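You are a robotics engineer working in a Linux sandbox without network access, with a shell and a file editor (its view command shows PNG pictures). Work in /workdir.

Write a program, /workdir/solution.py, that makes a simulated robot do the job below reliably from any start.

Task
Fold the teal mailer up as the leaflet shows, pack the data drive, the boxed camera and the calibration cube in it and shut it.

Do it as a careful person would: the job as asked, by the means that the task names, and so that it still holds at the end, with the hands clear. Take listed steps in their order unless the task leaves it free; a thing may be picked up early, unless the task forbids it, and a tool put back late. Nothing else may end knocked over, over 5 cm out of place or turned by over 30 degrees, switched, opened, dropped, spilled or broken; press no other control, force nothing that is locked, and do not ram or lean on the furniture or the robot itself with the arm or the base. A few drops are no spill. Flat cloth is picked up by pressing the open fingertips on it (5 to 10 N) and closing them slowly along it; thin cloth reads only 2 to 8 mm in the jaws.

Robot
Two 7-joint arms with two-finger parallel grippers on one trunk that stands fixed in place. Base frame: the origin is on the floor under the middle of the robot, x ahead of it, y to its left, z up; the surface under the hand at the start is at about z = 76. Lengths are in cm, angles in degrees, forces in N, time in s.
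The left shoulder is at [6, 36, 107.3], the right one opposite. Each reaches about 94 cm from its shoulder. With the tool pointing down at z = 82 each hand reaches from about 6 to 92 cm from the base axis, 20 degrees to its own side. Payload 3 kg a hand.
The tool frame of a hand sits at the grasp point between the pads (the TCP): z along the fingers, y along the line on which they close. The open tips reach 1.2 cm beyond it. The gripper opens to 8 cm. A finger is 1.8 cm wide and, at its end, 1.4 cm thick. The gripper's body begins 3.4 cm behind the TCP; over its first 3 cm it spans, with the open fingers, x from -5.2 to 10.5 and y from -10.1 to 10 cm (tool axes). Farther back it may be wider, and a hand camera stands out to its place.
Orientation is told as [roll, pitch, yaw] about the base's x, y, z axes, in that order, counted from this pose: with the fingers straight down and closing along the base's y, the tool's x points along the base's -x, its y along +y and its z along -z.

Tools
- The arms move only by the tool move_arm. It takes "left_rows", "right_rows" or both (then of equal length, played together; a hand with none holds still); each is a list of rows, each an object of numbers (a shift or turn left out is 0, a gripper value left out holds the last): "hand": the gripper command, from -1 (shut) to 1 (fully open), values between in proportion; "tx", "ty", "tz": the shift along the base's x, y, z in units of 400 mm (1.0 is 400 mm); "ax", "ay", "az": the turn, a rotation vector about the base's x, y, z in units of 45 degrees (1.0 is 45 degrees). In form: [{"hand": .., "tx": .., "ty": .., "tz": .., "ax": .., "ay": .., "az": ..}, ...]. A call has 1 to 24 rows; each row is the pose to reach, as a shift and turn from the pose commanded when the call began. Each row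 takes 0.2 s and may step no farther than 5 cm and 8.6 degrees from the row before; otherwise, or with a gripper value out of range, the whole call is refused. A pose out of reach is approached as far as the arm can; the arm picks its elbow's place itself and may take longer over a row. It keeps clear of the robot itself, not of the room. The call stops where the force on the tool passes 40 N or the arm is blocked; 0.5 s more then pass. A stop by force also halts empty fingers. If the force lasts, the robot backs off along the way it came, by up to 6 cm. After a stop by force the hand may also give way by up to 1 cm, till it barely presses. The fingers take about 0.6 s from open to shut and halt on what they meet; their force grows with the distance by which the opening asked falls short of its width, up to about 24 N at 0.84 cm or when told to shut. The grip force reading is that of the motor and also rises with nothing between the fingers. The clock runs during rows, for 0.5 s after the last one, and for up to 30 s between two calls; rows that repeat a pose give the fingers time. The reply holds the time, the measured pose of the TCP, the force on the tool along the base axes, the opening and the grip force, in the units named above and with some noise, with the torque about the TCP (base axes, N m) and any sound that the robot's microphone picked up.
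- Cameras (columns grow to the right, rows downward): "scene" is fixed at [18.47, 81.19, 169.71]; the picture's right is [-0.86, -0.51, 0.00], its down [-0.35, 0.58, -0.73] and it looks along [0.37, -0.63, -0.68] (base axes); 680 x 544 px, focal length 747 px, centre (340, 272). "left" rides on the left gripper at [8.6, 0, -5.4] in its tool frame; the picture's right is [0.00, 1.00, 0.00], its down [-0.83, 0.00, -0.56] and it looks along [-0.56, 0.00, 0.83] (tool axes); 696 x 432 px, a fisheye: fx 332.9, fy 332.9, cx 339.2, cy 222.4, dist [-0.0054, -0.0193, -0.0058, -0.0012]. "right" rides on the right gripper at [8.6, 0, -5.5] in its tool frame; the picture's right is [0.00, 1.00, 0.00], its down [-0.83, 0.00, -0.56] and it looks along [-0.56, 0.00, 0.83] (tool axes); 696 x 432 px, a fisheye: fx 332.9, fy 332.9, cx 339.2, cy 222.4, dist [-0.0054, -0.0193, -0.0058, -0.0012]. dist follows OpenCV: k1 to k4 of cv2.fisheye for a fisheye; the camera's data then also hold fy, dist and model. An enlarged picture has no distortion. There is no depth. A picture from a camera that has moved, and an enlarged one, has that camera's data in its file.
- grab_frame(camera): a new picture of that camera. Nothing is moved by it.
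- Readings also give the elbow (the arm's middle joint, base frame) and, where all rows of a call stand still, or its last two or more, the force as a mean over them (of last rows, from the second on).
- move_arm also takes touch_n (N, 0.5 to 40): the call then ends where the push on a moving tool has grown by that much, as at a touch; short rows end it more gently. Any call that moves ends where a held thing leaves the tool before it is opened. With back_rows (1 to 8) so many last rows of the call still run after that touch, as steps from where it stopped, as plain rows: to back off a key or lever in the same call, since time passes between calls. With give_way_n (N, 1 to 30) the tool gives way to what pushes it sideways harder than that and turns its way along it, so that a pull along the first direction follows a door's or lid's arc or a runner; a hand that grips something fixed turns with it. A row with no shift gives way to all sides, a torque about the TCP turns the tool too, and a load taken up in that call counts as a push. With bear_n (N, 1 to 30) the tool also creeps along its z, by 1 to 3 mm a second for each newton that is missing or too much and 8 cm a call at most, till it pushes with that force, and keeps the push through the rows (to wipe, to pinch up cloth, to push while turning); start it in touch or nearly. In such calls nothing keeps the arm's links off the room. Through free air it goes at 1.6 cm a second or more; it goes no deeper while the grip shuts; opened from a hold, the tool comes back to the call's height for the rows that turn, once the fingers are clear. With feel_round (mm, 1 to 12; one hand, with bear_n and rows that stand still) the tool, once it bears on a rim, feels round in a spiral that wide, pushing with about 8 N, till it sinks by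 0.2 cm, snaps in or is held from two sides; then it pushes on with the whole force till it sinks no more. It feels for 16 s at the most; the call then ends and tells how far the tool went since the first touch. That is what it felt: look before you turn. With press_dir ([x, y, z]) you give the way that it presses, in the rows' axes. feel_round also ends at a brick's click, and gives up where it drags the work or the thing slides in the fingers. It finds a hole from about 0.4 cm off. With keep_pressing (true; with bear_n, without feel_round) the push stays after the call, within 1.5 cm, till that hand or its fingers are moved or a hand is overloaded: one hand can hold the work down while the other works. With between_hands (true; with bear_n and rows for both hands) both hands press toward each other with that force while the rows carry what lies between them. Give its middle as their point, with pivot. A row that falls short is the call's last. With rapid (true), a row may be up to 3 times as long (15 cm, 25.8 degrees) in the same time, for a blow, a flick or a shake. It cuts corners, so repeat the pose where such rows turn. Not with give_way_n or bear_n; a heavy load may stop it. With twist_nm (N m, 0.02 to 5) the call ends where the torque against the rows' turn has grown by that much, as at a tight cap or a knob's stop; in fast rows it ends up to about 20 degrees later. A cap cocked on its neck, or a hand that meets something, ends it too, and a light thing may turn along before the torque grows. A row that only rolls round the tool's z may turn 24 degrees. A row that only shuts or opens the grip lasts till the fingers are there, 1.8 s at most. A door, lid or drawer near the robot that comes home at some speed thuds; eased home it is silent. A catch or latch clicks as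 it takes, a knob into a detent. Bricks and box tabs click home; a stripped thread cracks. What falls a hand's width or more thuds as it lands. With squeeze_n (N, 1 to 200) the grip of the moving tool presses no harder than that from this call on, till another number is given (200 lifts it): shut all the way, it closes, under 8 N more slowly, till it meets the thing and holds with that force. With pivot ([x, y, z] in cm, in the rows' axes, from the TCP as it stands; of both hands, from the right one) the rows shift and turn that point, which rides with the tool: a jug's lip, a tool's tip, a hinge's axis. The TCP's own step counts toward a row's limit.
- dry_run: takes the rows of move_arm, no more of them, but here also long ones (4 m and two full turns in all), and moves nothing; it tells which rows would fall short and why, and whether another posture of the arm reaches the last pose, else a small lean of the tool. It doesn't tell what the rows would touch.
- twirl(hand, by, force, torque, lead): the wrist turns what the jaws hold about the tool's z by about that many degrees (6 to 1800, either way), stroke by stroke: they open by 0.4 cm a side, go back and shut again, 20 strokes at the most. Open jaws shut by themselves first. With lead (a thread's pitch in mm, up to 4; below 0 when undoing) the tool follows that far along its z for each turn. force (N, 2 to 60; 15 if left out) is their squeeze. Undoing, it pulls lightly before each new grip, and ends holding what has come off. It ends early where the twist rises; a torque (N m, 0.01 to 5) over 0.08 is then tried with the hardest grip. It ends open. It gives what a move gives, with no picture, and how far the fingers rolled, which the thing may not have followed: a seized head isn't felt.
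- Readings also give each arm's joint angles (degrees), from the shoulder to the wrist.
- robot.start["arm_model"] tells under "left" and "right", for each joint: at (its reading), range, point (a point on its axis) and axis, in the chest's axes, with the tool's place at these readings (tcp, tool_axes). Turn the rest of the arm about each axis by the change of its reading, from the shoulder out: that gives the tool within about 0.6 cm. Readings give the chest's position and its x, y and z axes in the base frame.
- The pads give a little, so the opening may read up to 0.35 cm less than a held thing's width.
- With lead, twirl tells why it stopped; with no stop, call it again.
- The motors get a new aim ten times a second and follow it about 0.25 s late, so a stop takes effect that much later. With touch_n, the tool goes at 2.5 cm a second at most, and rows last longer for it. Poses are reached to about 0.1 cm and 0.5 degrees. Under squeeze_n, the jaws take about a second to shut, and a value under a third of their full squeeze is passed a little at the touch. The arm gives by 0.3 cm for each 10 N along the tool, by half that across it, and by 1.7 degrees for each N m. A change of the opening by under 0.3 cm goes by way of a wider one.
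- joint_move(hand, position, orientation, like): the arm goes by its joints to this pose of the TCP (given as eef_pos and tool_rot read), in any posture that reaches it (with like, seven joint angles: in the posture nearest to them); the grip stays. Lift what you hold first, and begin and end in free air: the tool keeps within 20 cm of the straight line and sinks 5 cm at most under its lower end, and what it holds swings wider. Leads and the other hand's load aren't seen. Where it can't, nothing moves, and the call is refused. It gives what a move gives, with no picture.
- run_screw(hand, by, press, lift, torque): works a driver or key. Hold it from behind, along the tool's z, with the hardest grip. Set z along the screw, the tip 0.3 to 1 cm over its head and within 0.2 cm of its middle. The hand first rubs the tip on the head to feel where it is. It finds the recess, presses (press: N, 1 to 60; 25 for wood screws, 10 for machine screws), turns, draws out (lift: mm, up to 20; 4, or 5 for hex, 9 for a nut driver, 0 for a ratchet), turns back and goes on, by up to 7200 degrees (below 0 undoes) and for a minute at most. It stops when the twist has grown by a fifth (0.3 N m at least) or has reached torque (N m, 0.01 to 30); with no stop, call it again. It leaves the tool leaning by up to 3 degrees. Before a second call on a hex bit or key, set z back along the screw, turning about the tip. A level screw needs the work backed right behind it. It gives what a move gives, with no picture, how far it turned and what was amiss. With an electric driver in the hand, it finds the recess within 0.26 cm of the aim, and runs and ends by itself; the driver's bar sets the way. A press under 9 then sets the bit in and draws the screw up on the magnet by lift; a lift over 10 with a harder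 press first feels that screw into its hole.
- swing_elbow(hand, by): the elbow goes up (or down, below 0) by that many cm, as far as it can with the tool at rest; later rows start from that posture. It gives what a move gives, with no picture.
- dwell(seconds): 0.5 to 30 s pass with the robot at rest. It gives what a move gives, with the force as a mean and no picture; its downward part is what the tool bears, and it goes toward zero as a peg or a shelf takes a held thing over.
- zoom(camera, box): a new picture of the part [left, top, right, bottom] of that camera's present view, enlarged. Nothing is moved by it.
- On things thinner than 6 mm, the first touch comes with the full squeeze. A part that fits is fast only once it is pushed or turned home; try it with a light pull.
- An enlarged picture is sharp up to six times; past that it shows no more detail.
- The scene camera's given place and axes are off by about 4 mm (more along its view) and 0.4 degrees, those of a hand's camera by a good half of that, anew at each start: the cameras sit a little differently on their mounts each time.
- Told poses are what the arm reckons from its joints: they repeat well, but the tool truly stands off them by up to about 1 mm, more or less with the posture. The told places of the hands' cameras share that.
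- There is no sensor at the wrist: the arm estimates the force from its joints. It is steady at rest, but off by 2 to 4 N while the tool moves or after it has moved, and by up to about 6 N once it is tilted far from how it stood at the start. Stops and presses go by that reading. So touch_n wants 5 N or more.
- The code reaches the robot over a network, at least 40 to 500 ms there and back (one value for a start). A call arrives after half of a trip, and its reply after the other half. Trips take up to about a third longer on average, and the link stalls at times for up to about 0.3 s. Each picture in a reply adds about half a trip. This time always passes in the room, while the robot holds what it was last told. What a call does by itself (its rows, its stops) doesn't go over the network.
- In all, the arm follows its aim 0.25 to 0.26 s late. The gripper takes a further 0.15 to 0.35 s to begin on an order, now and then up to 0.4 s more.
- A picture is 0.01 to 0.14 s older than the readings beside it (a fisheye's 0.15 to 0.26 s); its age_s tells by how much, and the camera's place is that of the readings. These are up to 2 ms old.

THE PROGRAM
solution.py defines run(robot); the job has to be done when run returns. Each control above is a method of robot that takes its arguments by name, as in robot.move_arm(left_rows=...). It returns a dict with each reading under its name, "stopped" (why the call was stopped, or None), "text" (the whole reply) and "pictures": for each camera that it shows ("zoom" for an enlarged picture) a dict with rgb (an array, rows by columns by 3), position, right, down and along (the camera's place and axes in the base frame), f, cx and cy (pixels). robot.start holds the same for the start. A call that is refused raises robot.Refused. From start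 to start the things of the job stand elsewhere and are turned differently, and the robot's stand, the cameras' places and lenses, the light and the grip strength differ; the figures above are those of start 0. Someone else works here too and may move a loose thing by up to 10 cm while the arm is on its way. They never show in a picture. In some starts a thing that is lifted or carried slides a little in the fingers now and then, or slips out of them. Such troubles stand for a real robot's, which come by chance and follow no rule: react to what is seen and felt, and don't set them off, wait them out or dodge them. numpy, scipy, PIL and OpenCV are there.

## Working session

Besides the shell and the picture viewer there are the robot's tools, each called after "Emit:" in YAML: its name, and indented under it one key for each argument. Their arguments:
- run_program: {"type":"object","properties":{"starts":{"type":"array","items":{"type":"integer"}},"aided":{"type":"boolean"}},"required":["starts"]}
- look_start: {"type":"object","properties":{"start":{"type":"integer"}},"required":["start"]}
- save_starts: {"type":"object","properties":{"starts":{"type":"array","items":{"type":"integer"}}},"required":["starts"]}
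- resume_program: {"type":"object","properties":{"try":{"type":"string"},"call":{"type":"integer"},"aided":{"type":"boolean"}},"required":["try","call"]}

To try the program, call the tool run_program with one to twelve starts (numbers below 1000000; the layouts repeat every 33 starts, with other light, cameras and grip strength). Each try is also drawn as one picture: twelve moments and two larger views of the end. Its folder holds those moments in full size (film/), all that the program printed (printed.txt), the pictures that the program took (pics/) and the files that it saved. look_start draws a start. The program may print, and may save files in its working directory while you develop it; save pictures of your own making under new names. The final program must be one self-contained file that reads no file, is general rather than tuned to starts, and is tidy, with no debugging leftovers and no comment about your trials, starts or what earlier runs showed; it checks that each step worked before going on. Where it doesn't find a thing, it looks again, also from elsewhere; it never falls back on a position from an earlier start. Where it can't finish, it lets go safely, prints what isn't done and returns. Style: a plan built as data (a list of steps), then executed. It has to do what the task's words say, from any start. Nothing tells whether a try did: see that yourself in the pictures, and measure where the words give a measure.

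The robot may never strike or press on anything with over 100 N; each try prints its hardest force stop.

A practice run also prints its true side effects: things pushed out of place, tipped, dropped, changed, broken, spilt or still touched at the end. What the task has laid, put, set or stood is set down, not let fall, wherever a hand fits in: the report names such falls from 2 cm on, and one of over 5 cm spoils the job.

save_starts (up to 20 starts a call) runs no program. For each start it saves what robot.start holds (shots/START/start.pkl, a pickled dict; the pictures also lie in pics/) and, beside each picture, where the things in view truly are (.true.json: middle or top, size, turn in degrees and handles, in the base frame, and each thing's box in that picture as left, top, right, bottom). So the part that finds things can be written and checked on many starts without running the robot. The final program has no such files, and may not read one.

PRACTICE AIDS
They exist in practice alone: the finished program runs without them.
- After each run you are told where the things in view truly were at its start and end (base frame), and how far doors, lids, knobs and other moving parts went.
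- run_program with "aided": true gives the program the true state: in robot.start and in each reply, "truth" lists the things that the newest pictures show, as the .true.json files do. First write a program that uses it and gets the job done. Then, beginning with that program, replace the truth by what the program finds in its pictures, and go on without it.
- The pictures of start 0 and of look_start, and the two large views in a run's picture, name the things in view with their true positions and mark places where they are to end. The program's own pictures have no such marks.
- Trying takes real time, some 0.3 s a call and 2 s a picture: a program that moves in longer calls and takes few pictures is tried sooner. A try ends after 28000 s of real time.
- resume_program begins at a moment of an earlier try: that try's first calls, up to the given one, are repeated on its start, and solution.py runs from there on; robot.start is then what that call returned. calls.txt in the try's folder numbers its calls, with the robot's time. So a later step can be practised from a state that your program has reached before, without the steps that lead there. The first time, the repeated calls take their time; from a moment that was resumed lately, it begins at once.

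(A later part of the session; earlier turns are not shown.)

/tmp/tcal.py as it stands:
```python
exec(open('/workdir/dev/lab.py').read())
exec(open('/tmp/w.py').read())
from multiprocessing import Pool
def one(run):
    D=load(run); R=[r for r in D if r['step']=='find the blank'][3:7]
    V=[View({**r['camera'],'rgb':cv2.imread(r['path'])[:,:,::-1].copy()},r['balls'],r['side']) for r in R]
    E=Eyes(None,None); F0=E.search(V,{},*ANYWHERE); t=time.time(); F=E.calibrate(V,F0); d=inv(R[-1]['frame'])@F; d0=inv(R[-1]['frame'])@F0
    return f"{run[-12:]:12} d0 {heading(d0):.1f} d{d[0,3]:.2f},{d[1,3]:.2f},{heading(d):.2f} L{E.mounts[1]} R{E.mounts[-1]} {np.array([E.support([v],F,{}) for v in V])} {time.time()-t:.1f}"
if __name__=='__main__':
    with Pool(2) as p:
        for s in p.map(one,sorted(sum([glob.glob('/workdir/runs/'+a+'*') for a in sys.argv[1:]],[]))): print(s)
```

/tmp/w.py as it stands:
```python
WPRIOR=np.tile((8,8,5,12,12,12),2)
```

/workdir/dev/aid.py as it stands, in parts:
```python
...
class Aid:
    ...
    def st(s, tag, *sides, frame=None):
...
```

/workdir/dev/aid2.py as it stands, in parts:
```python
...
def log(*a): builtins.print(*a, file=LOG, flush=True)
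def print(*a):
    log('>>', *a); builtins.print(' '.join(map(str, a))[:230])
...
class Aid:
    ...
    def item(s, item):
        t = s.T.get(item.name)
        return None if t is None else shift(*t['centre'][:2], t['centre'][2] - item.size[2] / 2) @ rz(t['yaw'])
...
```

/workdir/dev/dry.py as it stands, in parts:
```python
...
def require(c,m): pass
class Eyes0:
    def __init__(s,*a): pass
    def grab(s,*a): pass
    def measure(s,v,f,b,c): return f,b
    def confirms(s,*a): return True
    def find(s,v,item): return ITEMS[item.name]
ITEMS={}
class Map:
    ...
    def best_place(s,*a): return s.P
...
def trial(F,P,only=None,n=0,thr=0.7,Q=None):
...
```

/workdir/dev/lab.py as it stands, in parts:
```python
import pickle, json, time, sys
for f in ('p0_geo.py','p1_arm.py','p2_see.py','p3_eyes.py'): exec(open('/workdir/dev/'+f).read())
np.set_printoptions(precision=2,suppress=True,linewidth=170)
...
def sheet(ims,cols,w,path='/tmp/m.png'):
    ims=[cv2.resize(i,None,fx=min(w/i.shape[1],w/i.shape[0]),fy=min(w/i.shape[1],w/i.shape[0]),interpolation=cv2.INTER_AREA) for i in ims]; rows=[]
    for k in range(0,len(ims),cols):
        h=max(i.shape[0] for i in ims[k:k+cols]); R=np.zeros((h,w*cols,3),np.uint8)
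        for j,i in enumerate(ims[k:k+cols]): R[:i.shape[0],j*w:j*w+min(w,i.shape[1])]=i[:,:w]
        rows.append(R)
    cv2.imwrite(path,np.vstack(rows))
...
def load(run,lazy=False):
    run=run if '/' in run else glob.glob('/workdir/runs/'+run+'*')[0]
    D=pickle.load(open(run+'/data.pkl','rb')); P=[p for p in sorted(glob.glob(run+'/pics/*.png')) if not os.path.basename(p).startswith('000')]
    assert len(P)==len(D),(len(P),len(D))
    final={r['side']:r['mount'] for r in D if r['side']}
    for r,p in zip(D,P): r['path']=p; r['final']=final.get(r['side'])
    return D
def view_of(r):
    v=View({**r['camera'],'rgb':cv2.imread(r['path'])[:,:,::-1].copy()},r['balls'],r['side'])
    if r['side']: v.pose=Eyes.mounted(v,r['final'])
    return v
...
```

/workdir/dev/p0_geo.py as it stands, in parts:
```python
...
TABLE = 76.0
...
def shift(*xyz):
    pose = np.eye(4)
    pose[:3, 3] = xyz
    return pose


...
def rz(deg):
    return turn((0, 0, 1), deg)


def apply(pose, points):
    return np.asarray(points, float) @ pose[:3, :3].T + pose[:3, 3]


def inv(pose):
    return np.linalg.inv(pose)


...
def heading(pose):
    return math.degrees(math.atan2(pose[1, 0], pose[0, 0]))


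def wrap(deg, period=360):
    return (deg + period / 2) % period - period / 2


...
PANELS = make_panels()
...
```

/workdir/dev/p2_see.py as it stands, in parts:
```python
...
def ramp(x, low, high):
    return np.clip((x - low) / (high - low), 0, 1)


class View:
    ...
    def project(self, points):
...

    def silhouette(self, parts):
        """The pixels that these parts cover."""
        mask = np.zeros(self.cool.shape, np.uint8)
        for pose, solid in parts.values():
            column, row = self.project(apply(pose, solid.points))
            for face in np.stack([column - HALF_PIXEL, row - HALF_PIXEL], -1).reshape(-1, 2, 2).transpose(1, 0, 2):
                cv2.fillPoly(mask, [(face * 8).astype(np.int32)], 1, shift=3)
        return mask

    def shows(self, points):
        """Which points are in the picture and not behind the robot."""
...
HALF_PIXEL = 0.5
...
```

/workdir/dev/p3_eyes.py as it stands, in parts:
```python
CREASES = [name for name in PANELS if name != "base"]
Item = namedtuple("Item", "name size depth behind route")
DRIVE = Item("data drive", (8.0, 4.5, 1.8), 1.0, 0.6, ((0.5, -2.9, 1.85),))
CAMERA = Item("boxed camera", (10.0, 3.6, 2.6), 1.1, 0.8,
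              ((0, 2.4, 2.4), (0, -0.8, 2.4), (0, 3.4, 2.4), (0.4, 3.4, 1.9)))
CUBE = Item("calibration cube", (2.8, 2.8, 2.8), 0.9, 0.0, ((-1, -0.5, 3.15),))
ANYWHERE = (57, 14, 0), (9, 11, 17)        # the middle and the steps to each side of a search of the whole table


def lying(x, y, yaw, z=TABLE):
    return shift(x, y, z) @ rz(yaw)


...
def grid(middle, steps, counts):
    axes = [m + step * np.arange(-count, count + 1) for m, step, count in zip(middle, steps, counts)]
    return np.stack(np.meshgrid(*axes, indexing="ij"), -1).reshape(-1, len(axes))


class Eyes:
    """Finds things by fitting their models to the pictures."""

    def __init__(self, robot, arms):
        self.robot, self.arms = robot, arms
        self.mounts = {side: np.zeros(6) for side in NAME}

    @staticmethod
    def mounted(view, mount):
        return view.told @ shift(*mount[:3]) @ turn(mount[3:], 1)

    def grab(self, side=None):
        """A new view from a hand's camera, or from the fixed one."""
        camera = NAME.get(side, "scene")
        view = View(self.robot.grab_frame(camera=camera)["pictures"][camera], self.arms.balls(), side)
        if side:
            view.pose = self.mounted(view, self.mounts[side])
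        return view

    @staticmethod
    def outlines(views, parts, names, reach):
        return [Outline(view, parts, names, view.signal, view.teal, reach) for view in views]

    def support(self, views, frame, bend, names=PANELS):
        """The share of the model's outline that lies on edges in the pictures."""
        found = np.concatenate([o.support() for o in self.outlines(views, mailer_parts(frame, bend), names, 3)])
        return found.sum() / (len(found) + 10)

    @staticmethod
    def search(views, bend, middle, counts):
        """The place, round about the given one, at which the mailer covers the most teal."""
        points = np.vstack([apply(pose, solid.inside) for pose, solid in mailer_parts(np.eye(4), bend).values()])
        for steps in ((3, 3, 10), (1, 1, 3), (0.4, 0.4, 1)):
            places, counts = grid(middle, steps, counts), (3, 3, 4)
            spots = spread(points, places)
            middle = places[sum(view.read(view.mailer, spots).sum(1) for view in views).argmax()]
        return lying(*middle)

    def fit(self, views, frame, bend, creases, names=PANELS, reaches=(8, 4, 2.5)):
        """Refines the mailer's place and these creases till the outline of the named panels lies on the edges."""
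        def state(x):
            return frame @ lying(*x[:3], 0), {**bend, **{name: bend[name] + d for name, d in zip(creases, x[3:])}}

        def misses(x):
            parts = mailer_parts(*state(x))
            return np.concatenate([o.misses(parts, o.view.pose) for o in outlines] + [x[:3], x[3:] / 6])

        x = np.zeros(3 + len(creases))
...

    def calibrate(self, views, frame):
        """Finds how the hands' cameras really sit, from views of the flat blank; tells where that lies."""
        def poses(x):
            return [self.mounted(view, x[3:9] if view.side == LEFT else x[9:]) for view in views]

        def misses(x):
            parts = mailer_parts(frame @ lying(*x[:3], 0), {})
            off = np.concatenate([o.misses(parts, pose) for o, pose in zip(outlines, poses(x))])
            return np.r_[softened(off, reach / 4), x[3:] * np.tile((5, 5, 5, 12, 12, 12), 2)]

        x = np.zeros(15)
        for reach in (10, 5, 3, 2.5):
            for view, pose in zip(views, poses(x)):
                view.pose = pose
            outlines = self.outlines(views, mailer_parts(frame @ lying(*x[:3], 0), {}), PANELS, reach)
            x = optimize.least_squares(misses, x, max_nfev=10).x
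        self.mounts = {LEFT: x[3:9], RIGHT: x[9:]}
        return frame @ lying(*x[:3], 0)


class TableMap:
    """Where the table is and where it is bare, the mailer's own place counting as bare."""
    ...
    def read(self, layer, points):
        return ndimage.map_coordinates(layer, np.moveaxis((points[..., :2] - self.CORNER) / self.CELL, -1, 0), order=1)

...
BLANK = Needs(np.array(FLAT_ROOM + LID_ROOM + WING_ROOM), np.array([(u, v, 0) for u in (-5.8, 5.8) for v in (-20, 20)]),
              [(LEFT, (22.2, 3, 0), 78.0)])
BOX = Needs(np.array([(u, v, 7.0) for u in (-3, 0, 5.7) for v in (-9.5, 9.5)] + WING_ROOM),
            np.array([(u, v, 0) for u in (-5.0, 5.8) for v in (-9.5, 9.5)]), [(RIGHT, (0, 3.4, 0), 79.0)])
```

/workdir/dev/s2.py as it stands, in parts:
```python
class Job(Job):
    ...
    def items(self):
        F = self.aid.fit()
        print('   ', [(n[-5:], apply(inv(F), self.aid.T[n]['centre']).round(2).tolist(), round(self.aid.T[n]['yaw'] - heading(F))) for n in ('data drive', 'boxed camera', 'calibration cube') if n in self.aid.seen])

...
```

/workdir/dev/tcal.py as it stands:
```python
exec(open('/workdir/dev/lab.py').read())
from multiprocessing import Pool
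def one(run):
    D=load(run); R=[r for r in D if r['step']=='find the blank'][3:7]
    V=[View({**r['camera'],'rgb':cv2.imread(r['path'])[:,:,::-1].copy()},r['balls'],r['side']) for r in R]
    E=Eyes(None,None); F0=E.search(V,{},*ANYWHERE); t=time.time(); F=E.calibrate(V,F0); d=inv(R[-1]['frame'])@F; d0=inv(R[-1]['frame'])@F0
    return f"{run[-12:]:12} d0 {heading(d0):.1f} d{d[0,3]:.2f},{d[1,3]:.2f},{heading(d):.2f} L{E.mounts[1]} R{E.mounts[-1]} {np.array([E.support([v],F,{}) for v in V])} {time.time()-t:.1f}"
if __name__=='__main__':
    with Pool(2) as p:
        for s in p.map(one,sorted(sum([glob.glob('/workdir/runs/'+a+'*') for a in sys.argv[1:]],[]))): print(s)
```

```bash
cd /workdir/dev; export OMP_NUM_THREADS=1; python tcal.py 063 | cut -c1-46,112-150; sed -i 's/^class Eyes0:/class Eyes:/' dry.py; cat > g2.py <<'E'
exec(open('/workdir/dev/dry.py').read())
import glob
from multiprocessing import Pool
def one(n):
    run=sorted(glob.glob(f'/workdir/runs/06[0-3]_start{n}'))[-1]
    S=pickle.load(open(run+'/states.pkl','rb')); st=[v for k,v in S.items() if 'break' in k][0]
    M=TableMap.__new__(TableMap); M.__dict__.update(st['map']); F=st['aid'][1]; t=time.time(); P=M.best_place(F,BLANK); t=time.time()-t; Q=M.best_place(P,BOX)
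    off=inv(Q)@P
    if not(np.linalg.norm(off[:2,3])>3.5 or abs(heading(off))>7): Q=P
    T={}
    for f in glob.glob(f'/workdir/shots/{n}/pics/*.true.json'): T.update({t['name']:t for t in json.load(open(f))['things']})
    for it in (DRIVE,CAMERA,CUBE): x=T[it.name]; ITEMS[it.name]=lying(*x['centre'][:2],x['yaw'],76.4)
    f=lambda P:'(%.0f,%.0f,%.0f)'%(*P[:2,3],heading(P))
    return f'{n} {f(F)}{f(P)}{f(Q)} {t:.1f}s'+trial(F,P,ONLY,n,THR,Q=Q),mapim(M,[(F,(0,255,0)),(P,(0,255,255))])
def mapim(M,frames=(),pts=None):
    im=np.dstack([np.clip(M.room*25,0,255),np.clip(M.inward*60,0,120),(M.room==0)*200]).astype(np.uint8); im=cv2.resize(im,None,fx=1.2,fy=1.2)
    for F,col in frames:
        for _,_,_,o in PANELS.values():
            c=(apply(F,[(*p,0) for p in o])[:,:2]-M.CORNER)/M.CELL*1.2; cv2.polylines(im,[c[:,::-1].astype(np.int32)],True,col,1)
    return im[::-1,::-1][10:-10,:290].copy()
ONLY=None; THR=0.55
if __name__=='__main__':
    N=list(map(int,sys.argv[1:])) or range(19); ims=[]
    with Pool(2) as p:
        for s,im in p.imap(one,N): print(s,flush=True); ims.append(im)
    while len(ims)%5: ims.append(ims[0]*0)
    cv2.imwrite('/tmp/m.png',np.vstack([np.hstack(ims[i:i+5]) for i in range(0,len(ims),5)]))
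E
time python g2.py
```

```text
s/063_start0 d0 0.5 d0.07,0.10,0.22 L[ 0.    0 ] [0.96 0.97 0.91 0.94] 0.7
/063_start10 d0 0.3 d0.16,-0.19,-0.13 L[-0.25 .02] [0.95 0.89 0.95 0.86] 0.8
/063_start11 d0 0.1 d0.08,0.00,-0.12 L[-0.05 -17] [0.95 0.94 0.95 0.93] 0.7
/063_start13 d0 -0.5 d-0.08,-0.10,0.00 L[ 0.510.06] [0.78 0.96 0.87 0.95] 0.8
/063_start14 d0 0.3 d0.02,0.05,-0.02 L[-0.05    ] [0.94 0.92 0.88 0.89] 0.7
/063_start16 d0 -0.4 d0.09,-0.02,0.08 L[ 0.13 .07] [0.94 0.9  0.93 0.91] 0.7
/063_start18 d0 -0.3 d0.15,0.03,-0.10 L[-0.07 .  ] [0.97 0.92 0.97 0.93] 0.7
s/063_start2 d0 0.1 d0.05,-0.04,-0.03 L[ 0.2  .07] [0.94 0.98 0.89 0.95] 0.7
s/063_start4 d0 0.1 d0.01,-0.04,0.25 L[-0.09  03] [0.94 0.91 0.95 0.91] 0.7
s/063_start5 d0 0.1 d-0.07,0.10,-0.10 L[-0.02 .19] [0.93 0.97 0.92 0.93] 0.7
s/063_start7 d0 -0.2 d0.14,-0.00,-0.10 L[ 0.220.13] [0.94 0.87 0.93 0.85] 0.8
s/063_start8 d0 0.1 d0.03,0.00,0.02 L[ 0.01  04] [0.94 0.91 0.96 0.93] 0.7multiprocessing.pool.RemoteTraceback: 
"""
Traceback (most recent call last):
  File "/workdir/dev/g2.py", line 7, in one
    M=TableMap.__new__(TableMap); M.__dict__.update(st['map']); F=st['aid'][1]; t=time.time(); P=M.best_place(F,BLANK); t=time.time()-t; Q=M.best_place(P,BOX)
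                                                                                                 ~~~~~~~~~~~~^^^^^^^^^
  File "<string>", line 196, in best_place
KeyError: (slice(None, 2, None), 3)
"""

The above exception was the direct cause of the following exception:

Traceback (most recent call last):
  File "/workdir/dev/g2.py", line 25, in <module>
    for s,im in p.imap(one,N): print(s,flush=True); ims.append(im)
                ~~~~~~^^^^^^^
KeyError: (slice(None, 2, None), 3)

real	0m0.451s
user	0m0.411s
sys	0m0.049s
```

```bash
cd /workdir/dev; export OMP_NUM_THREADS=1; sed -i "s/F=st\['aid'\]\[1\]/F=st['aid'][2]/" g2.py; time python g2.py 2>&1 | tail -22
```

```text
0 (55,1,-16)(53,9,0)(53,9,0) 1.1s sLr:arm0.6 sRl:arm0.6
1 (46,27,-31)(47,21,0)(53,21,0) 1.1s sLr:arm0.6 sRl:arm0.6 shr:,sp0.8
2 (60,11,5)(53,11,0)(53,11,0) 1.0s sLr:arm0.6 sRl:arm0.6
3 (59,31,-23)(52,17,0)(52,17,0) 1.0s sLr:arm0.6 sRl:arm0.6
4 (56,29,1)(53,24,0)(56,17,0) 1.1s sLr:arm0.6 sRl:arm0.6
5 (55,12,-30)(53,9,0)(53,9,0) 1.0s sLr:arm0.6 sRl:arm0.6
6 (43,12,5)(52,10,0)(52,10,0) 1.1s tipl:lim0.8 ebLl:lim0.6 sLr:arm0.6 sRl:arm0.6 pcr:lim1.0
7 (62,13,-25)(53,9,0)(53,9,0) 1.0s sLr:arm0.6 sRl:arm0.6
8 (54,16,-5)(53,9,0)(53,9,0) 1.0s sLr:arm0.6 sRl:arm0.6 pcr:lim1.0
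9 (64,15,5)(61,18,4)(60,9,0) 1.0s sLr:arm0.6 sRl:arm0.6
10 (57,10,-7)(53,9,0)(53,9,0) 1.1s sLr:arm0.6 sRl:arm0.6
11 (58,20,4)(56,14,0)(56,14,0) 1.0s sLr:arm0.6 sRl:arm0.6
12 (67,30,4)(55,23,0)(55,23,0) 1.0s tipr:,sp0.4 sLr:arm0.6 sRl:arm0.6
13 (59,15,9)(56,9,0)(56,9,0) 1.0s sLr:arm0.6 sRl:arm0.6
14 (59,15,-38)(53,15,0)(53,15,0) 1.0s sLr:arm0.6 sRl:arm0.6
15 (49,12,1)(49,6,0)(49,6,0) 1.0s sLr:arm0.6 sRl:arm0.6
16 (60,7,-8)(53,9,0)(53,9,0) 1.0s sLr:arm0.6 sRl:arm0.6
17 (59,5,18)(53,9,0)(53,9,0) 0.9s sLr:arm0.6 sRl:arm0.6
18 (56,12,0)(56,12,0)(56,12,0) 1.0s sLr:arm0.6 sRl:arm0.6
real	1m14.302s
user	2m17.985s
sys	0m2.713s
```

View /tmp/m.png

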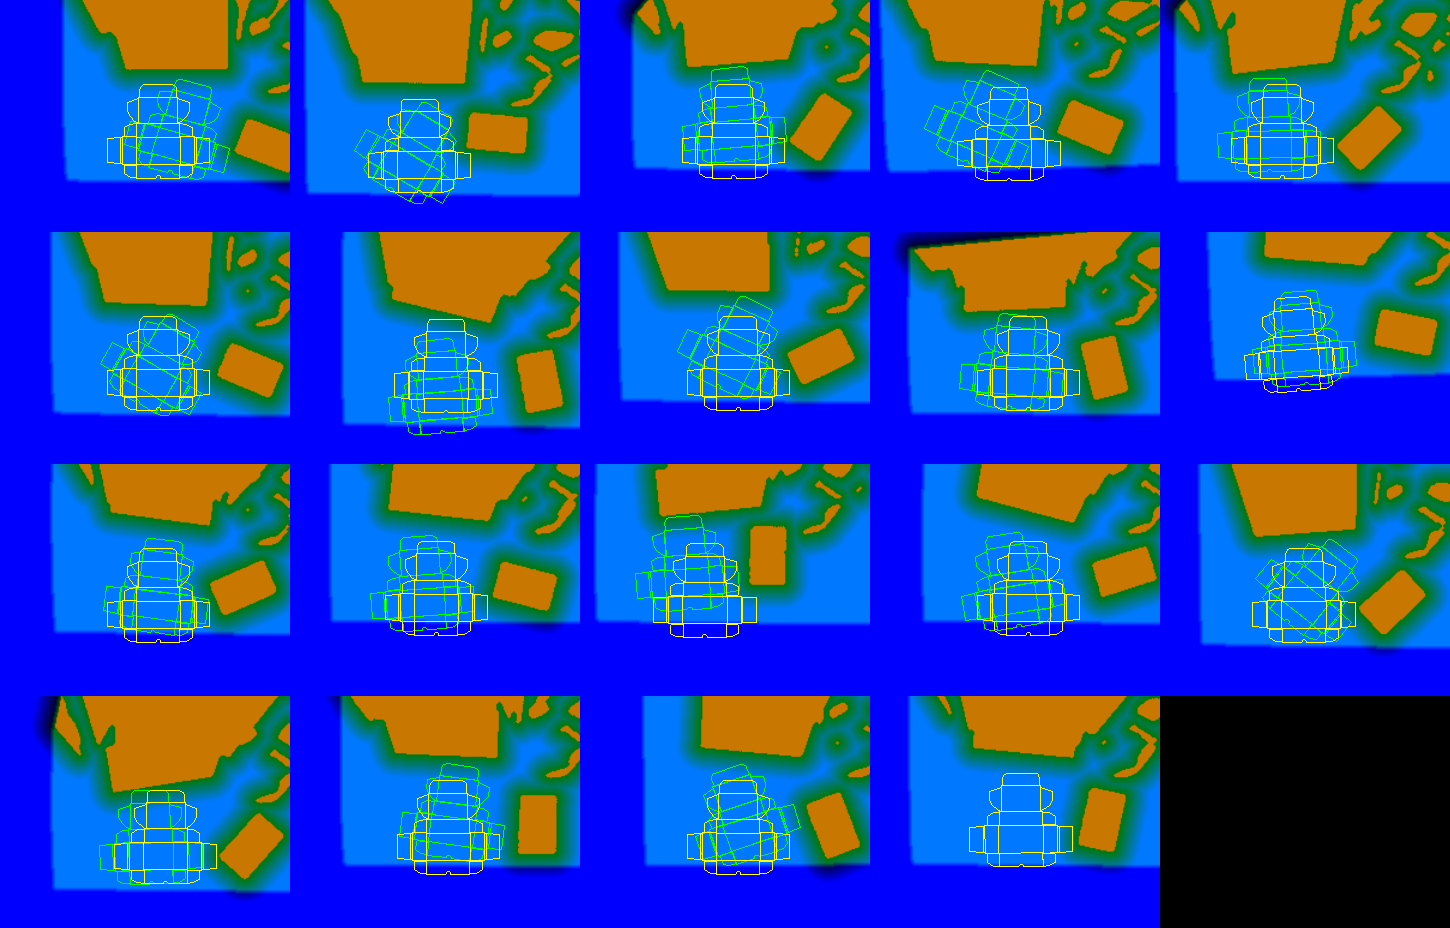

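```bash
cd /workdir/dev; cat > /tmp/a.py <<'E'
exec(open('/workdir/dev/lab.py').read())
ims=[]
for run in ('062_start1','062_start6','062_start12','061_start15'):
    D=load(run); R=[r for r in D if r['step'].startswith('pack')]
    if run=='062_start1': print([(r['n'],r['by'],r['side']) for r in R])
    F=[r for r in R if r['by'][1] in('find','pick')]; L=[r for r in R if r['by'][1]=='look']
    for r in (F[0],F[1],L[-1]): ims.append(cv2.imread(r['path']))
sheet(ims,3,520)
E
python /tmp/a.py
```

```text
[(264, ['pick', 'find'], -1), (267, ['pack', 'pick'], -1), (278, ['carry_out', 'look'], 1), (279, ['carry_out', 'look'], -1), (282, ['pick', 'find'], -1), (285, ['pack', 'pick'], -1), (297, ['carry_out', 'look'], 1), (298, ['carry_out', 'look'], -1), (301, ['pick', 'find'], -1), (305, ['pack', 'pick'], -1), (316, ['carry_out', 'look'], 1), (317, ['carry_out', 'look'], -1)]
```

View /tmp/m.png

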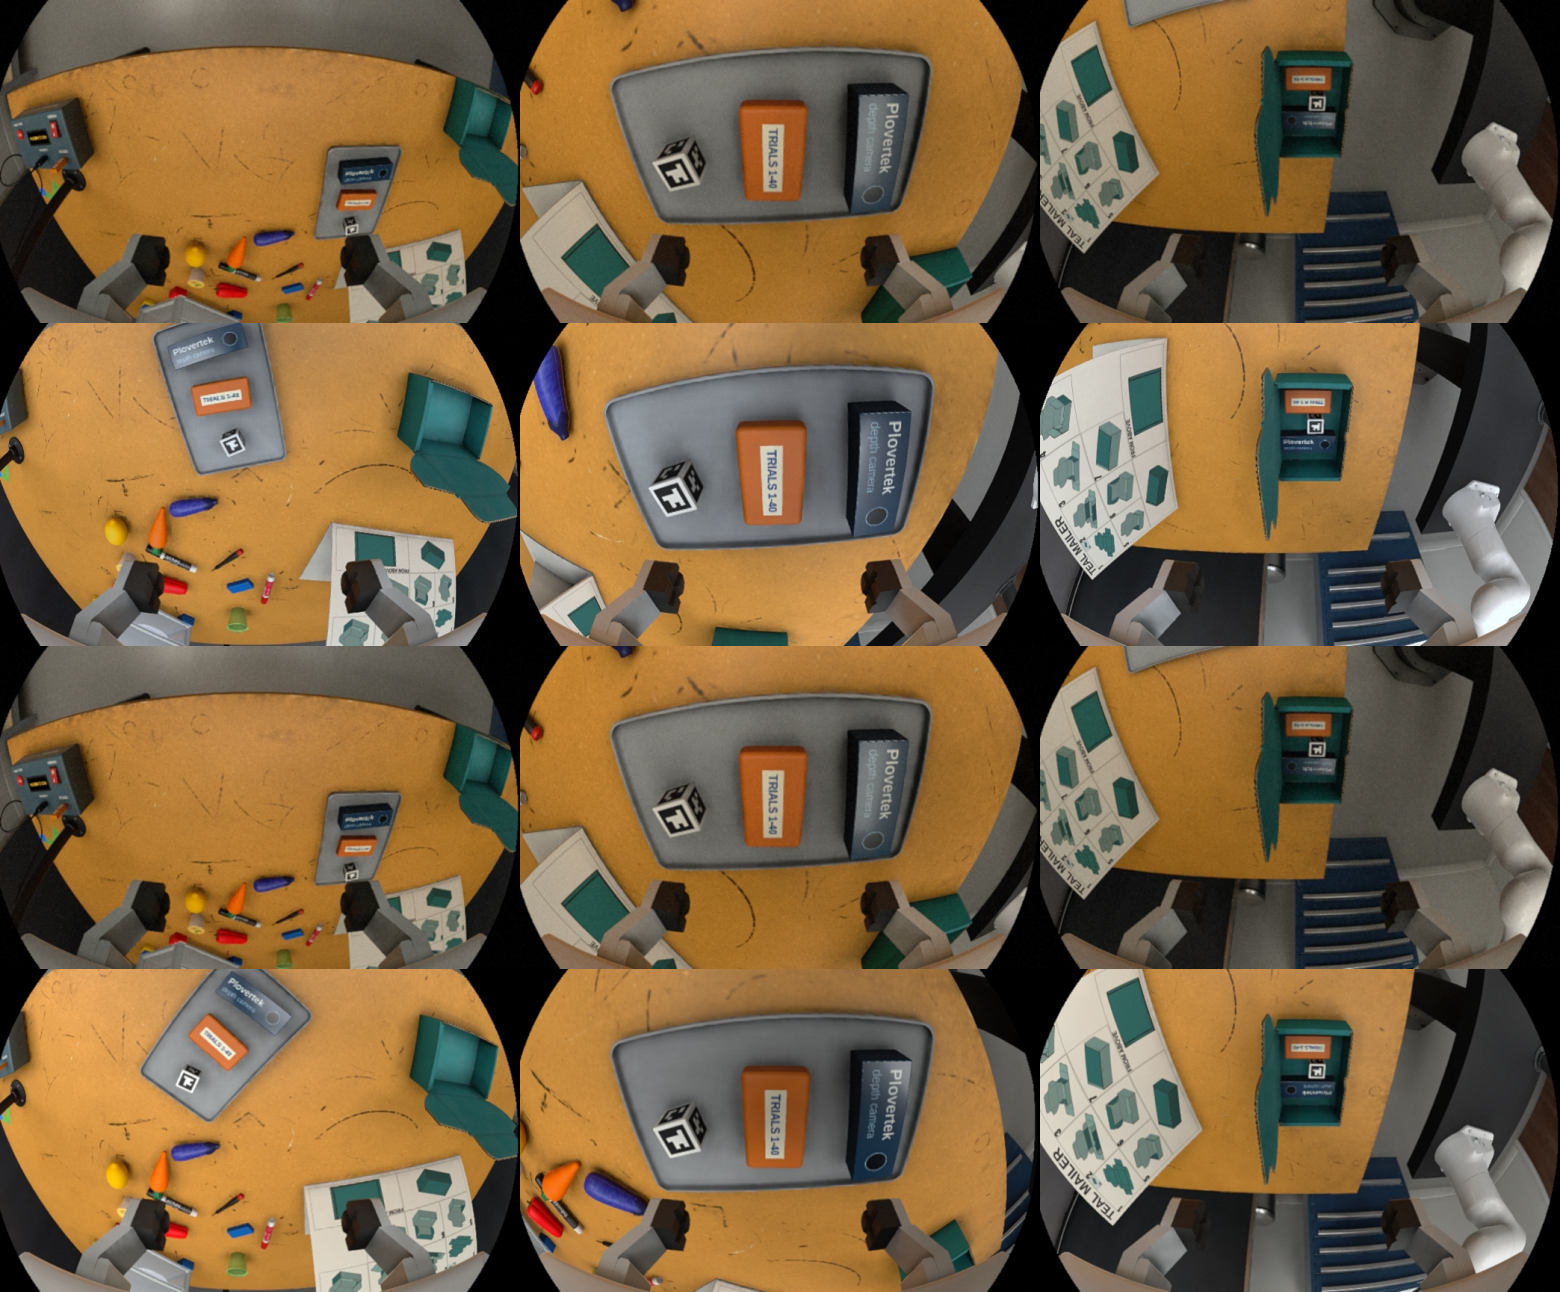

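```bash
cd /workdir/dev; python - <<'E'
s=open('lab.py').read()
s=s.replace("run=run if '/' in run else glob.glob('/workdir/runs/'+run+'*')[0]","run=run if '/' in run else sorted(glob.glob('/workdir/runs/'+run+'*'))[0]")
open('lab.py','w').write(s)
E
cat > /tmp/a.py <<'E'
exec(open('/workdir/dev/lab.py').read())
rows=[]
for run in ('062_start1','062_start6','062_start17','061_start15'):
    D=load(run); R=[r for r in D if r['step'].startswith('pack')]
    F=[r for r in R if r['by'][1] in('find','pick')]; L=[r for r in R if r['by'][1]=='look']; ims=[]
    for it,r in [(it,r) for it,k in zip((DRIVE,CAMERA,CUBE),(1,3,5)) for r in (F[0],F[k],L[-1])]:
        t=r['things'][it.name]; P=lying(*t['centre'][:2],t['yaw'],t['centre'][2]+it.size[2]/2); v=view_of(r)
        a=np.arange(-6.5,6.5,.05); b=np.arange(-3.3,3.3,.05) if it is not CUBE else np.arange(-2.5,2.5,.05)
        G=apply(P,np.dstack([*np.meshgrid(b,a)[::-1],np.zeros((len(a),len(b)))])); c,w=v.project(G)
        im=cv2.remap(v.picture['rgb'][:,:,::-1].copy(),(c-.5).astype('f4'),(w-.5).astype('f4'),cv2.INTER_CUBIC); im=np.clip(im*1.25,0,255).astype('u1')
        for sx in(-1,1):
            for sy in(-1,1): cv2.circle(im,(int(len(b)/2+sy*it.size[1]*10),int(len(a)/2+sx*it.size[0]*10)),1,(0,255,0),-1)
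        ims.append(im)
    rows.append(np.hstack(ims))
cv2.imwrite('/tmp/m.png',np.vstack(rows))
E
python /tmp/a.py
```

```text
(no output)
```

View /tmp/m.png

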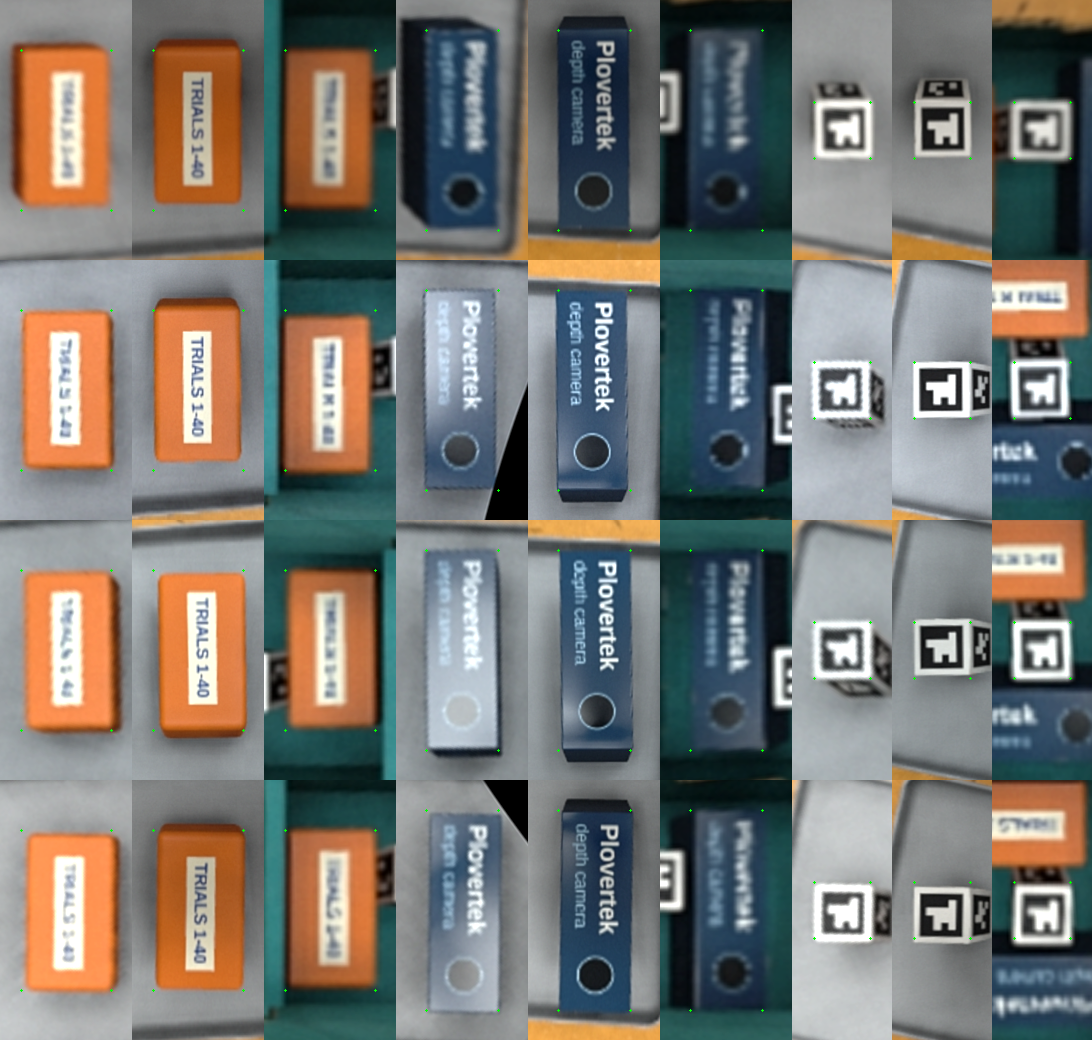

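```bash
cd /workdir/dev; python - <<'E'
s=open('p3_eyes.py').read()
a=s.index('Item = namedtuple'); b=s.index('ANYWHERE =')
s=s[:a]+'''ANYWHERE ='''+s[b+len('ANYWHERE ='):]
a=s.index('def lying(')
s=s[:a]+'''def orange(view):
    return ramp(-view.cool, 0.38, 0.5)


def navy(view):
    return ramp(view.cool + view.blue, 0.05, 0.25) * ramp(view.blue, 0.0, 0.1) * ramp(view.cool, -0.05, 0.03)


def grey(view):
    return ramp(-np.hypot(view.cool, view.blue), -0.5, -0.3)


# mark: a rectangle in the middle of the top face, with the contrast that its edges have at the least;
# depth, behind: where it is gripped, from the middle of its top; route: the fingertips' way in the box.
Item = namedtuple("Item", "name size colour mark contrast depth behind route")
DRIVE = Item("data drive", (8.0, 4.5, 1.8), orange, (5.65, 1.45), 0.4, 1.0, 0.6, ((0.5, -2.9, 1.85),))
CAMERA = Item("boxed camera", (10.0, 3.6, 2.6), navy, (10.0, 3.6), 0.15, 1.1, 0.8,
              ((0, 2.4, 2.4), (0, -0.8, 2.4), (0, 3.4, 2.4), (0.4, 3.4, 1.9)))
CUBE = Item("calibration cube", (2.8, 2.8, 2.8), grey, (2.1, 2.1), 0.8, 0.9, 0.0, ((-1, -0.5, 3.15),))


'''+s[a:]
a=s.index('    def calibrate(')
s=s[:a]+'''    @staticmethod
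    def match(view, item, poses, reach, cell, blur):
        """How like the item the picture is at best, and where; each pose may slide by reach along its top face."""
        layers = np.dstack([np.log(view.rgb + 12), item.colour(view)])
        counts = np.ceil((np.array(item.size[:2]) / 2 + reach + blur) / cell).astype(int)
        face = grid((0, 0, item.size[2]), (cell, cell, 0), (*counts, 0)).reshape(*2 * counts + 1, 3)
        within, spread_by, best = (abs(face[..., :2]) <= reach).all(-1), max(1, round(blur / cell)), (0, poses[0])

        def mean(layer, *lengths):
            return cv2.blur(layer, [2 * round(length / cell / 2) + 1 for length in lengths[::-1]])

        for pose in poses:
            patch = view.patch(layers, apply(pose, face))
            score = within * np.maximum(0, mean(patch[..., 3], *item.size[:2]))
            for axis in (0, 1):
                step = np.roll(patch[..., :3], spread_by, axis) - np.roll(patch[..., :3], -spread_by, axis)
                edge = np.linalg.norm(mean(step, *np.multiply(item.mark, (axis, 1 - axis)) * 0.85), axis=-1)
                edge, half = edge / (edge + item.contrast), round(item.mark[axis] / 2 / cell)
                score *= np.sqrt(np.roll(edge, half, axis) * np.roll(edge, -half, axis))
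            if score.max() > best[0]:
                best = score.max(), pose @ shift(*face.reshape(-1, 3)[score.argmax(), :2], 0)
        return best

    def find(self, view, item, near, reach):
        """The pose of the middle of the item's underside, if it is seen within reach of this point."""
        _, pose = self.match(view, item, [lying(*near[:2], yaw, FLOOR) for yaw in range(0, 180, 5)], reach, 0.2, 0.2)
        if view.read(view.wood, apply(pose, grid((0, 0, 0), np.add(item.size, 2) / 2, (1, 1, 0)))).mean() > 0.6:
            pose[2, 3] = TABLE
        score, pose = self.match(view, item, [pose @ rz(yaw) for yaw in np.arange(-6, 6.1, 0.5)], 0.6, 0.04, 0.12)
        self.score = score
        return pose if score > LIKE else None

'''+s[a:]
s=s.replace("ANYWHERE =","FLOOR = TABLE + 0.37                       # in the tray or in the box\nLIKE = 0.0\nANYWHERE =")
open('p3_eyes.py','w').write(s)
s=open('p2_see.py').read()
s=s.replace('''    def silhouette(self''','''    def patch(self, layers, points):
        """The same for several layers and a grid of points."""
        column, row = np.float32(self.project(points)) - HALF_PIXEL
        return cv2.remap(layers, column, row, cv2.INTER_LINEAR)

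    def silhouette(self''')
open('p2_see.py','w').write(s)
E
cat > tf.py <<'E'
exec(open('/workdir/dev/lab.py').read())
from multiprocessing import Pool
def jobs(runs):
    for run in runs:
        for i,r in enumerate(load(run)):
            kind='far' if r['by'][1]=='find' or (r['by'][1]=='survey' and r['side']==-1) else 'near' if r['by'][1]=='pick' else 'box' if r['by'][1]=='look' and r['step'][:4]=='pack' else None
            if kind:
                for it in (DRIVE,CAMERA,CUBE): yield run,i,kind,it.name
def one(job):
    run,i,kind,name=job; D=load(run); r=D[i]; it=[x for x in(DRIVE,CAMERA,CUBE) if x.name==name][0]; v=view_of(r); E=Eyes(None,None)
    t=r['things'].get(name)
    if t is None: return None
    T=lying(*t['centre'][:2],t['yaw'],t['centre'][2]-it.size[2]/2)
    if kind=='box': near,reach=r['frame'][:3,3],8
    else:
        d=v.pose[:3,2]; near=v.pose[:3,3]+d*(76-v.pose[2,3])/d[2]; reach=26 if kind=='far' else 13
    t0=time.time(); P=E.find(v,it,near,reach); d=inv(T)@P
    vis=v.shows(apply(T,grid((0,0,it.size[2]),np.array(it.size)/2,(1,1,0)))).all() and np.abs(T[:2,3]-near[:2]).max()<reach
    return kind,name,vis,E.score,d[0,3],d[1,3],d[2,3],wrap(heading(d),90 if it is CUBE else 180),run[-7:],i,time.time()-t0,P
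if __name__=='__main__':
    runs=sorted(sum([glob.glob('/workdir/runs/'+a) for a in sys.argv[1:]],[]))
    with Pool(2) as p: R=[r for r in p.map(one,list(jobs(runs)),1) if r]
    pickle.dump(R,open('/tmp/tf.pkl','wb'))
    for kind in('far','near','box'):
        for it in (DRIVE,CAMERA,CUBE):
            S=[r for r in R if r[0]==kind and r[1]==it.name]; hit=[r for r in S if np.hypot(r[4],r[5])<.9 and abs(r[7])<10]; miss=[r for r in S if not any(r is h for h in hit)]
            if not hit: continue
            H=np.array([r[3:8] for r in hit if r[2]] or [[0]*5])
            print(kind,it.name[-6:],len(hit),'score',np.percentile(H[:,0],(0,10,50)),'rms',np.sqrt((H[:,1:]**2).mean(0)),'max',abs(H[:,1:]).max(0),'| false',np.array(sorted([r[3] for r in miss])[::-1][:3]),'missed',[(r[8],r[9],round(float(r[3]),2)) for r in miss if r[2]][:6])
    print(np.max([r[10] for r in R]))
E
export OMP_NUM_THREADS=1; time python tf.py '060*' '061_start15' '062*' '063*'
```

```text
multiprocessing.pool.RemoteTraceback: 
"""
Traceback (most recent call last):
  File "/workdir/dev/tf.py", line 17, in one
    t0=time.time(); P=E.find(v,it,near,reach); d=inv(T)@P
                                                 ~~~~~~^~
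ValueError: matmul: Input operand 1 does not have enough dimensions (has 0, gufunc core with signature (n?,k),(k,m?)->(n?,m?) requires 1)
"""

The above exception was the direct cause of the following exception:

Traceback (most recent call last):
  File "/workdir/dev/tf.py", line 22, in <module>
    with Pool(2) as p: R=[r for r in p.map(one,list(jobs(runs)),1) if r]
                                     ~~~~~^^^^^^^^^^^^^^^^^^^^^^^^
ValueError: matmul: Input operand 1 does not have enough dimensions (has 0, gufunc core with signature (n?,k),(k,m?)->(n?,m?) requires 1)

real	1m4.536s
user	2m5.201s
sys	0m2.247s
```

```bash
cd /workdir/dev; sed -i 's/^LIKE = 0.0/LIKE = -1/' p3_eyes.py; export OMP_NUM_THREADS=1; time python tf.py '060*' '061_start15' '062*' '063*'
```

```text
far  drive 30 score [0.16 0.19 0.26] rms [0.13 0.19 0.03 0.64] max [0.41 0.74 0.03 2.  ] | false [0.13 0.13 0.1 ] missed []
far camera 23 score [0.29 0.46 0.54] rms [0.19 0.26 0.03 1.48] max [0.5  0.88 0.03 6.  ] | false [0.57 0.56 0.46] missed [('_start2', 1, 0.57), ('start17', 37, 0.24), ('start17', 41, 0.24), ('_start2', 1, 0.56)]
far n cube 27 score [0.16 0.29 0.37] rms [0.17 0.15 0.03 1.33] max [0.55 0.57 0.03 5.  ] | false [0.33 0.32 0.3 ] missed [('start15', 1, 0.23), ('start12', 1, 0.32), ('start17', 1, 0.25), ('_start9', 1, 0.24), ('start14', 4, 0.09), ('start16', 1, 0.3)]
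near  drive 5 score [0.36 0.37 0.41] rms [0.16 0.1  0.03 0.63] max [0.2  0.19 0.03 1.  ] | false [0.08 0.06 0.05] missed []
near camera 10 score [0.2  0.33 0.59] rms [0.35 0.28 0.03 0.77] max [0.64 0.85 0.03 1.5 ] | false [0.2  0.2  0.19] missed []
near n cube 10 score [0.57 0.57 0.6 ] rms [0.12 0.06 0.03 0.55] max [0.23 0.1  0.03 1.  ] | false [0.35 0.35 0.32] missed [('start15', 37, 0.35), ('start17', 42, 0.31)]
box  drive 30 score [0.09 0.14 0.22] rms [0.12 0.1  0.07 0.67] max [0.2  0.18 0.07 1.5 ] | false [] missed []
box camera 15 score [0.32 0.32 0.51] rms [0.07 0.29 0.07 1.2 ] max [0.12 0.7  0.07 3.5 ] | false [0.54 0.53 0.53] missed [('start15', 39, 0.53), ('_start1', 41, 0.5), ('start17', 44, 0.54), ('_start6', 38, 0.53), ('_start6', 42, 0.5)]
box n cube 10 score [0.21 0.25 0.3 ] rms [0.36 0.23 0.07 3.42] max [0.66 0.45 0.07 6.  ] | false [0.09 0.08 0.08] missed []
0.565065860748291
real	1m3.219s
user	2m2.863s
sys	0m2.132s
```

```bash
cd /workdir/dev; cat > /tmp/a.py <<'E'
exec(open('/workdir/dev/lab.py').read())
R=pickle.load(open('/tmp/tf.pkl','rb')); IT={i.name:i for i in(DRIVE,CAMERA,CUBE)}
def crop(r):
    kind,name,vis,sc,dx,dy,dz,da,run,i,_,P=r; run=[p for p in sorted(glob.glob('/workdir/runs/06*')) if p.endswith(run) and len(load(p))>i and (kind=='far' or p[-11:-7].strip('/_s')!='063')]
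    for p in run:
        rec=load(p)[i]; t=rec['things'].get(name); it=IT[name]
        if t and abs((inv(lying(*t['centre'][:2],t['yaw']))@P)[0,3]-dx)<1e-6: break
    v=view_of(rec); a=np.arange(-8,8,.1); b=np.arange(-5,5,.1); G=apply(P,np.dstack([*np.meshgrid(b,a)[::-1],np.full((len(a),len(b)),it.size[2])]))
    im=np.clip(v.patch(v.rgb,G)[:,:,::-1]*1.3,0,255).astype('u1').copy(); cv2.rectangle(im,(int(50-it.mark[1]*5),int(80-it.mark[0]*5)),(int(50+it.mark[1]*5),int(80+it.mark[0]*5)),(0,0,255),1)
    cv2.putText(im,f'{kind[0]}{sc:.2f} {np.hypot(dx,dy):.1f}',(1,12),0,.42,(0,255,0),1); return im
rows=[]
for name in IT:
    S=[r for r in R if r[1]==name]; bad=sorted([r for r in S if np.hypot(r[4],r[5])>.4],key=lambda r:-r[3])[:12]; low=sorted([r for r in S if np.hypot(r[4],r[5])<=.4],key=lambda r:r[3])[:3]
    ims=[crop(r) for r in bad+low]; rows.append(np.hstack(ims+[ims[0]*0]*(15-len(ims))))
cv2.imwrite('/tmp/m.png',np.vstack(rows))
E
python /tmp/a.py
```

```text
(no output)
```

View /tmp/m.png

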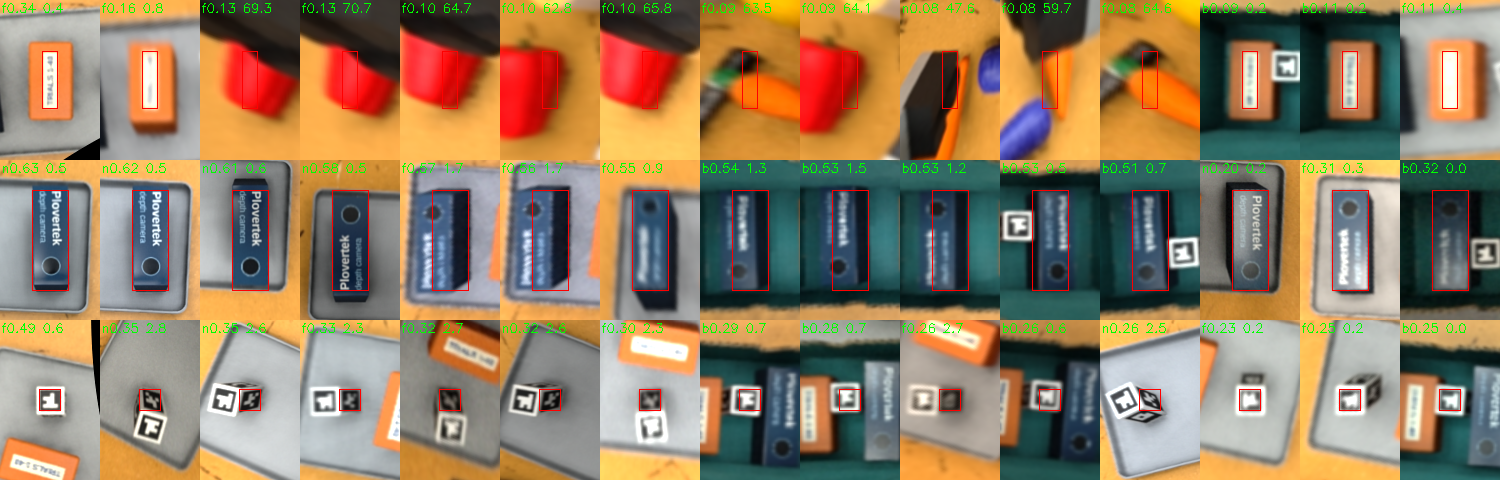

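```bash
cd /workdir/dev; cat > /tmp/a.py <<'E'
exec(open('/workdir/dev/lab.py').read())
out=[]; TP={}
for it,k in zip((DRIVE,CAMERA,CUBE),(0,1,2)):
    a=np.arange(-5.975,6,.05); b=np.arange(-2.975,3,.05); G0=np.dstack([*np.meshgrid(a,b,indexing='ij'),np.zeros((len(a),len(b)))]); S=[]
    for run in ('060_start2','061_start1','061_start15','062_start1','062_start6','062_start12','062_start17'):
        D=load(run); F=[r for r in D if r['by'][1]=='pick' and it.name in r['step']]
        if not F: continue
        r=F[-1]; t=r['things'][it.name]; v=view_of(r); S.append((v,np.log(v.rgb.min(-1)+20),lying(*t['centre'][:2],t['yaw'],t['centre'][2]+it.size[2]/2)))
    M=(abs(G0[...,0])<it.size[0]/2-.1-.3*(it is DRIVE))&(abs(G0[...,1])<it.size[1]/2-.1-.3*(it is DRIVE))
    def cut(s,x):
        p=s[0].patch(s[1],apply(s[2]@lying(*x,0),G0)); return (p-p[M].mean())/p[M].std()
    X=np.zeros((len(S),3)); ref=cut(S[-1],X[0])
    for _ in range(3):
        X=np.array([optimize.minimize(lambda x:-(cut(s,x*(1,1,10))*ref)[M].mean(),x0/(1,1,10),method='Nelder-Mead',options=dict(initial_simplex=x0/(1,1,10)+np.vstack([np.zeros(3),np.eye(3)*.1]))).x*(1,1,10) for s,x0 in zip(S,X)]); X-=X.mean(0)
        ref=np.mean([cut(s,x) for s,x in zip(S,X)],0)
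    print(it.name,X.round(2).tolist()); TP[it.name]=ref
    im=cv2.resize(np.clip(ref.T*55+110,0,255).astype('u1'),None,fx=2,fy=2,interpolation=cv2.INTER_CUBIC); im=np.dstack([im]*3).copy()
    for sx in(-1,1):
        for sy in(-1,1): cv2.circle(im,(int(240+sx*it.size[0]*20),int(120+sy*it.size[1]*20)),1,(0,0,255),-1)
    out.append(im)
    for ax in (0,1):
        p=ref[:,48:72].mean(1) if ax==0 else ref[100:140].mean(0)
        if it is CAMERA and ax==0: p=ref[:,26:32].mean(1)+ref[:,88:94].mean(1)
        g=abs(np.gradient(p)); c=a if ax==0 else b; pk=[i for i in range(1,len(g)-1) if g[i]>g[i-1] and g[i]>=g[i+1] and g[i]>.12*g.max()]
        print('  edges',ax,[round(float(c[i]+.025*(g[i+1]-g[i-1])/(2*g[i]-g[i-1]-g[i+1])),2) for i in pk if abs(c[i])>(2.4 if ax==0 and it is not CUBE else .6)])
pickle.dump(TP,open('/tmp/tp.pkl','wb')); cv2.imwrite('/tmp/m.png',np.hstack(out))
E
OMP_NUM_THREADS=1 python /tmp/a.py
```

```text
data drive [[-0.09, -0.03, 0.17], [0.21, 0.06, -0.77], [-0.05, -0.09, 0.18], [-0.14, -0.09, 0.25], [0.17, -0.01, -0.47], [-0.09, 0.16, 0.65]]
  edges 0 [-4.49, -3.92, -3.67, -2.88, 2.42, 2.82, 3.66, 4.44, 5.44]
  edges 1 [-2.12, -1.89, -0.7, 0.78, 1.99, 2.21]
boxed camera [[-0.08, -0.03, 0.19], [0.12, 0.09, -0.79], [-0.06, -0.05, 0.16], [-0.0, -0.13, 0.35], [0.06, 0.02, -0.68], [-0.04, 0.1, 0.77]]
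  edges 0 [-5.62, -5.33, -5.02, -4.84, 3.8, 4.21, 4.58, 4.76, 4.96, 5.32, 5.74]
  edges 1 [-1.78, -1.07, 0.68, 0.88, 1.77]
calibration cube [[0.26, -0.01, -0.75], [-0.06, 0.07, 0.15], [-0.02, -0.03, 0.23], [-0.04, -0.02, -0.27], [-0.14, 0.0, 0.63]]
  edges 0 [-1.6, -1.43, -1.06, -0.81, 0.76, 1.01, 1.37]
  edges 1 [-1.43, -1.07, -0.84, 0.72, 0.98, 1.56, 1.8, 2.2, 2.37, 2.89]
```

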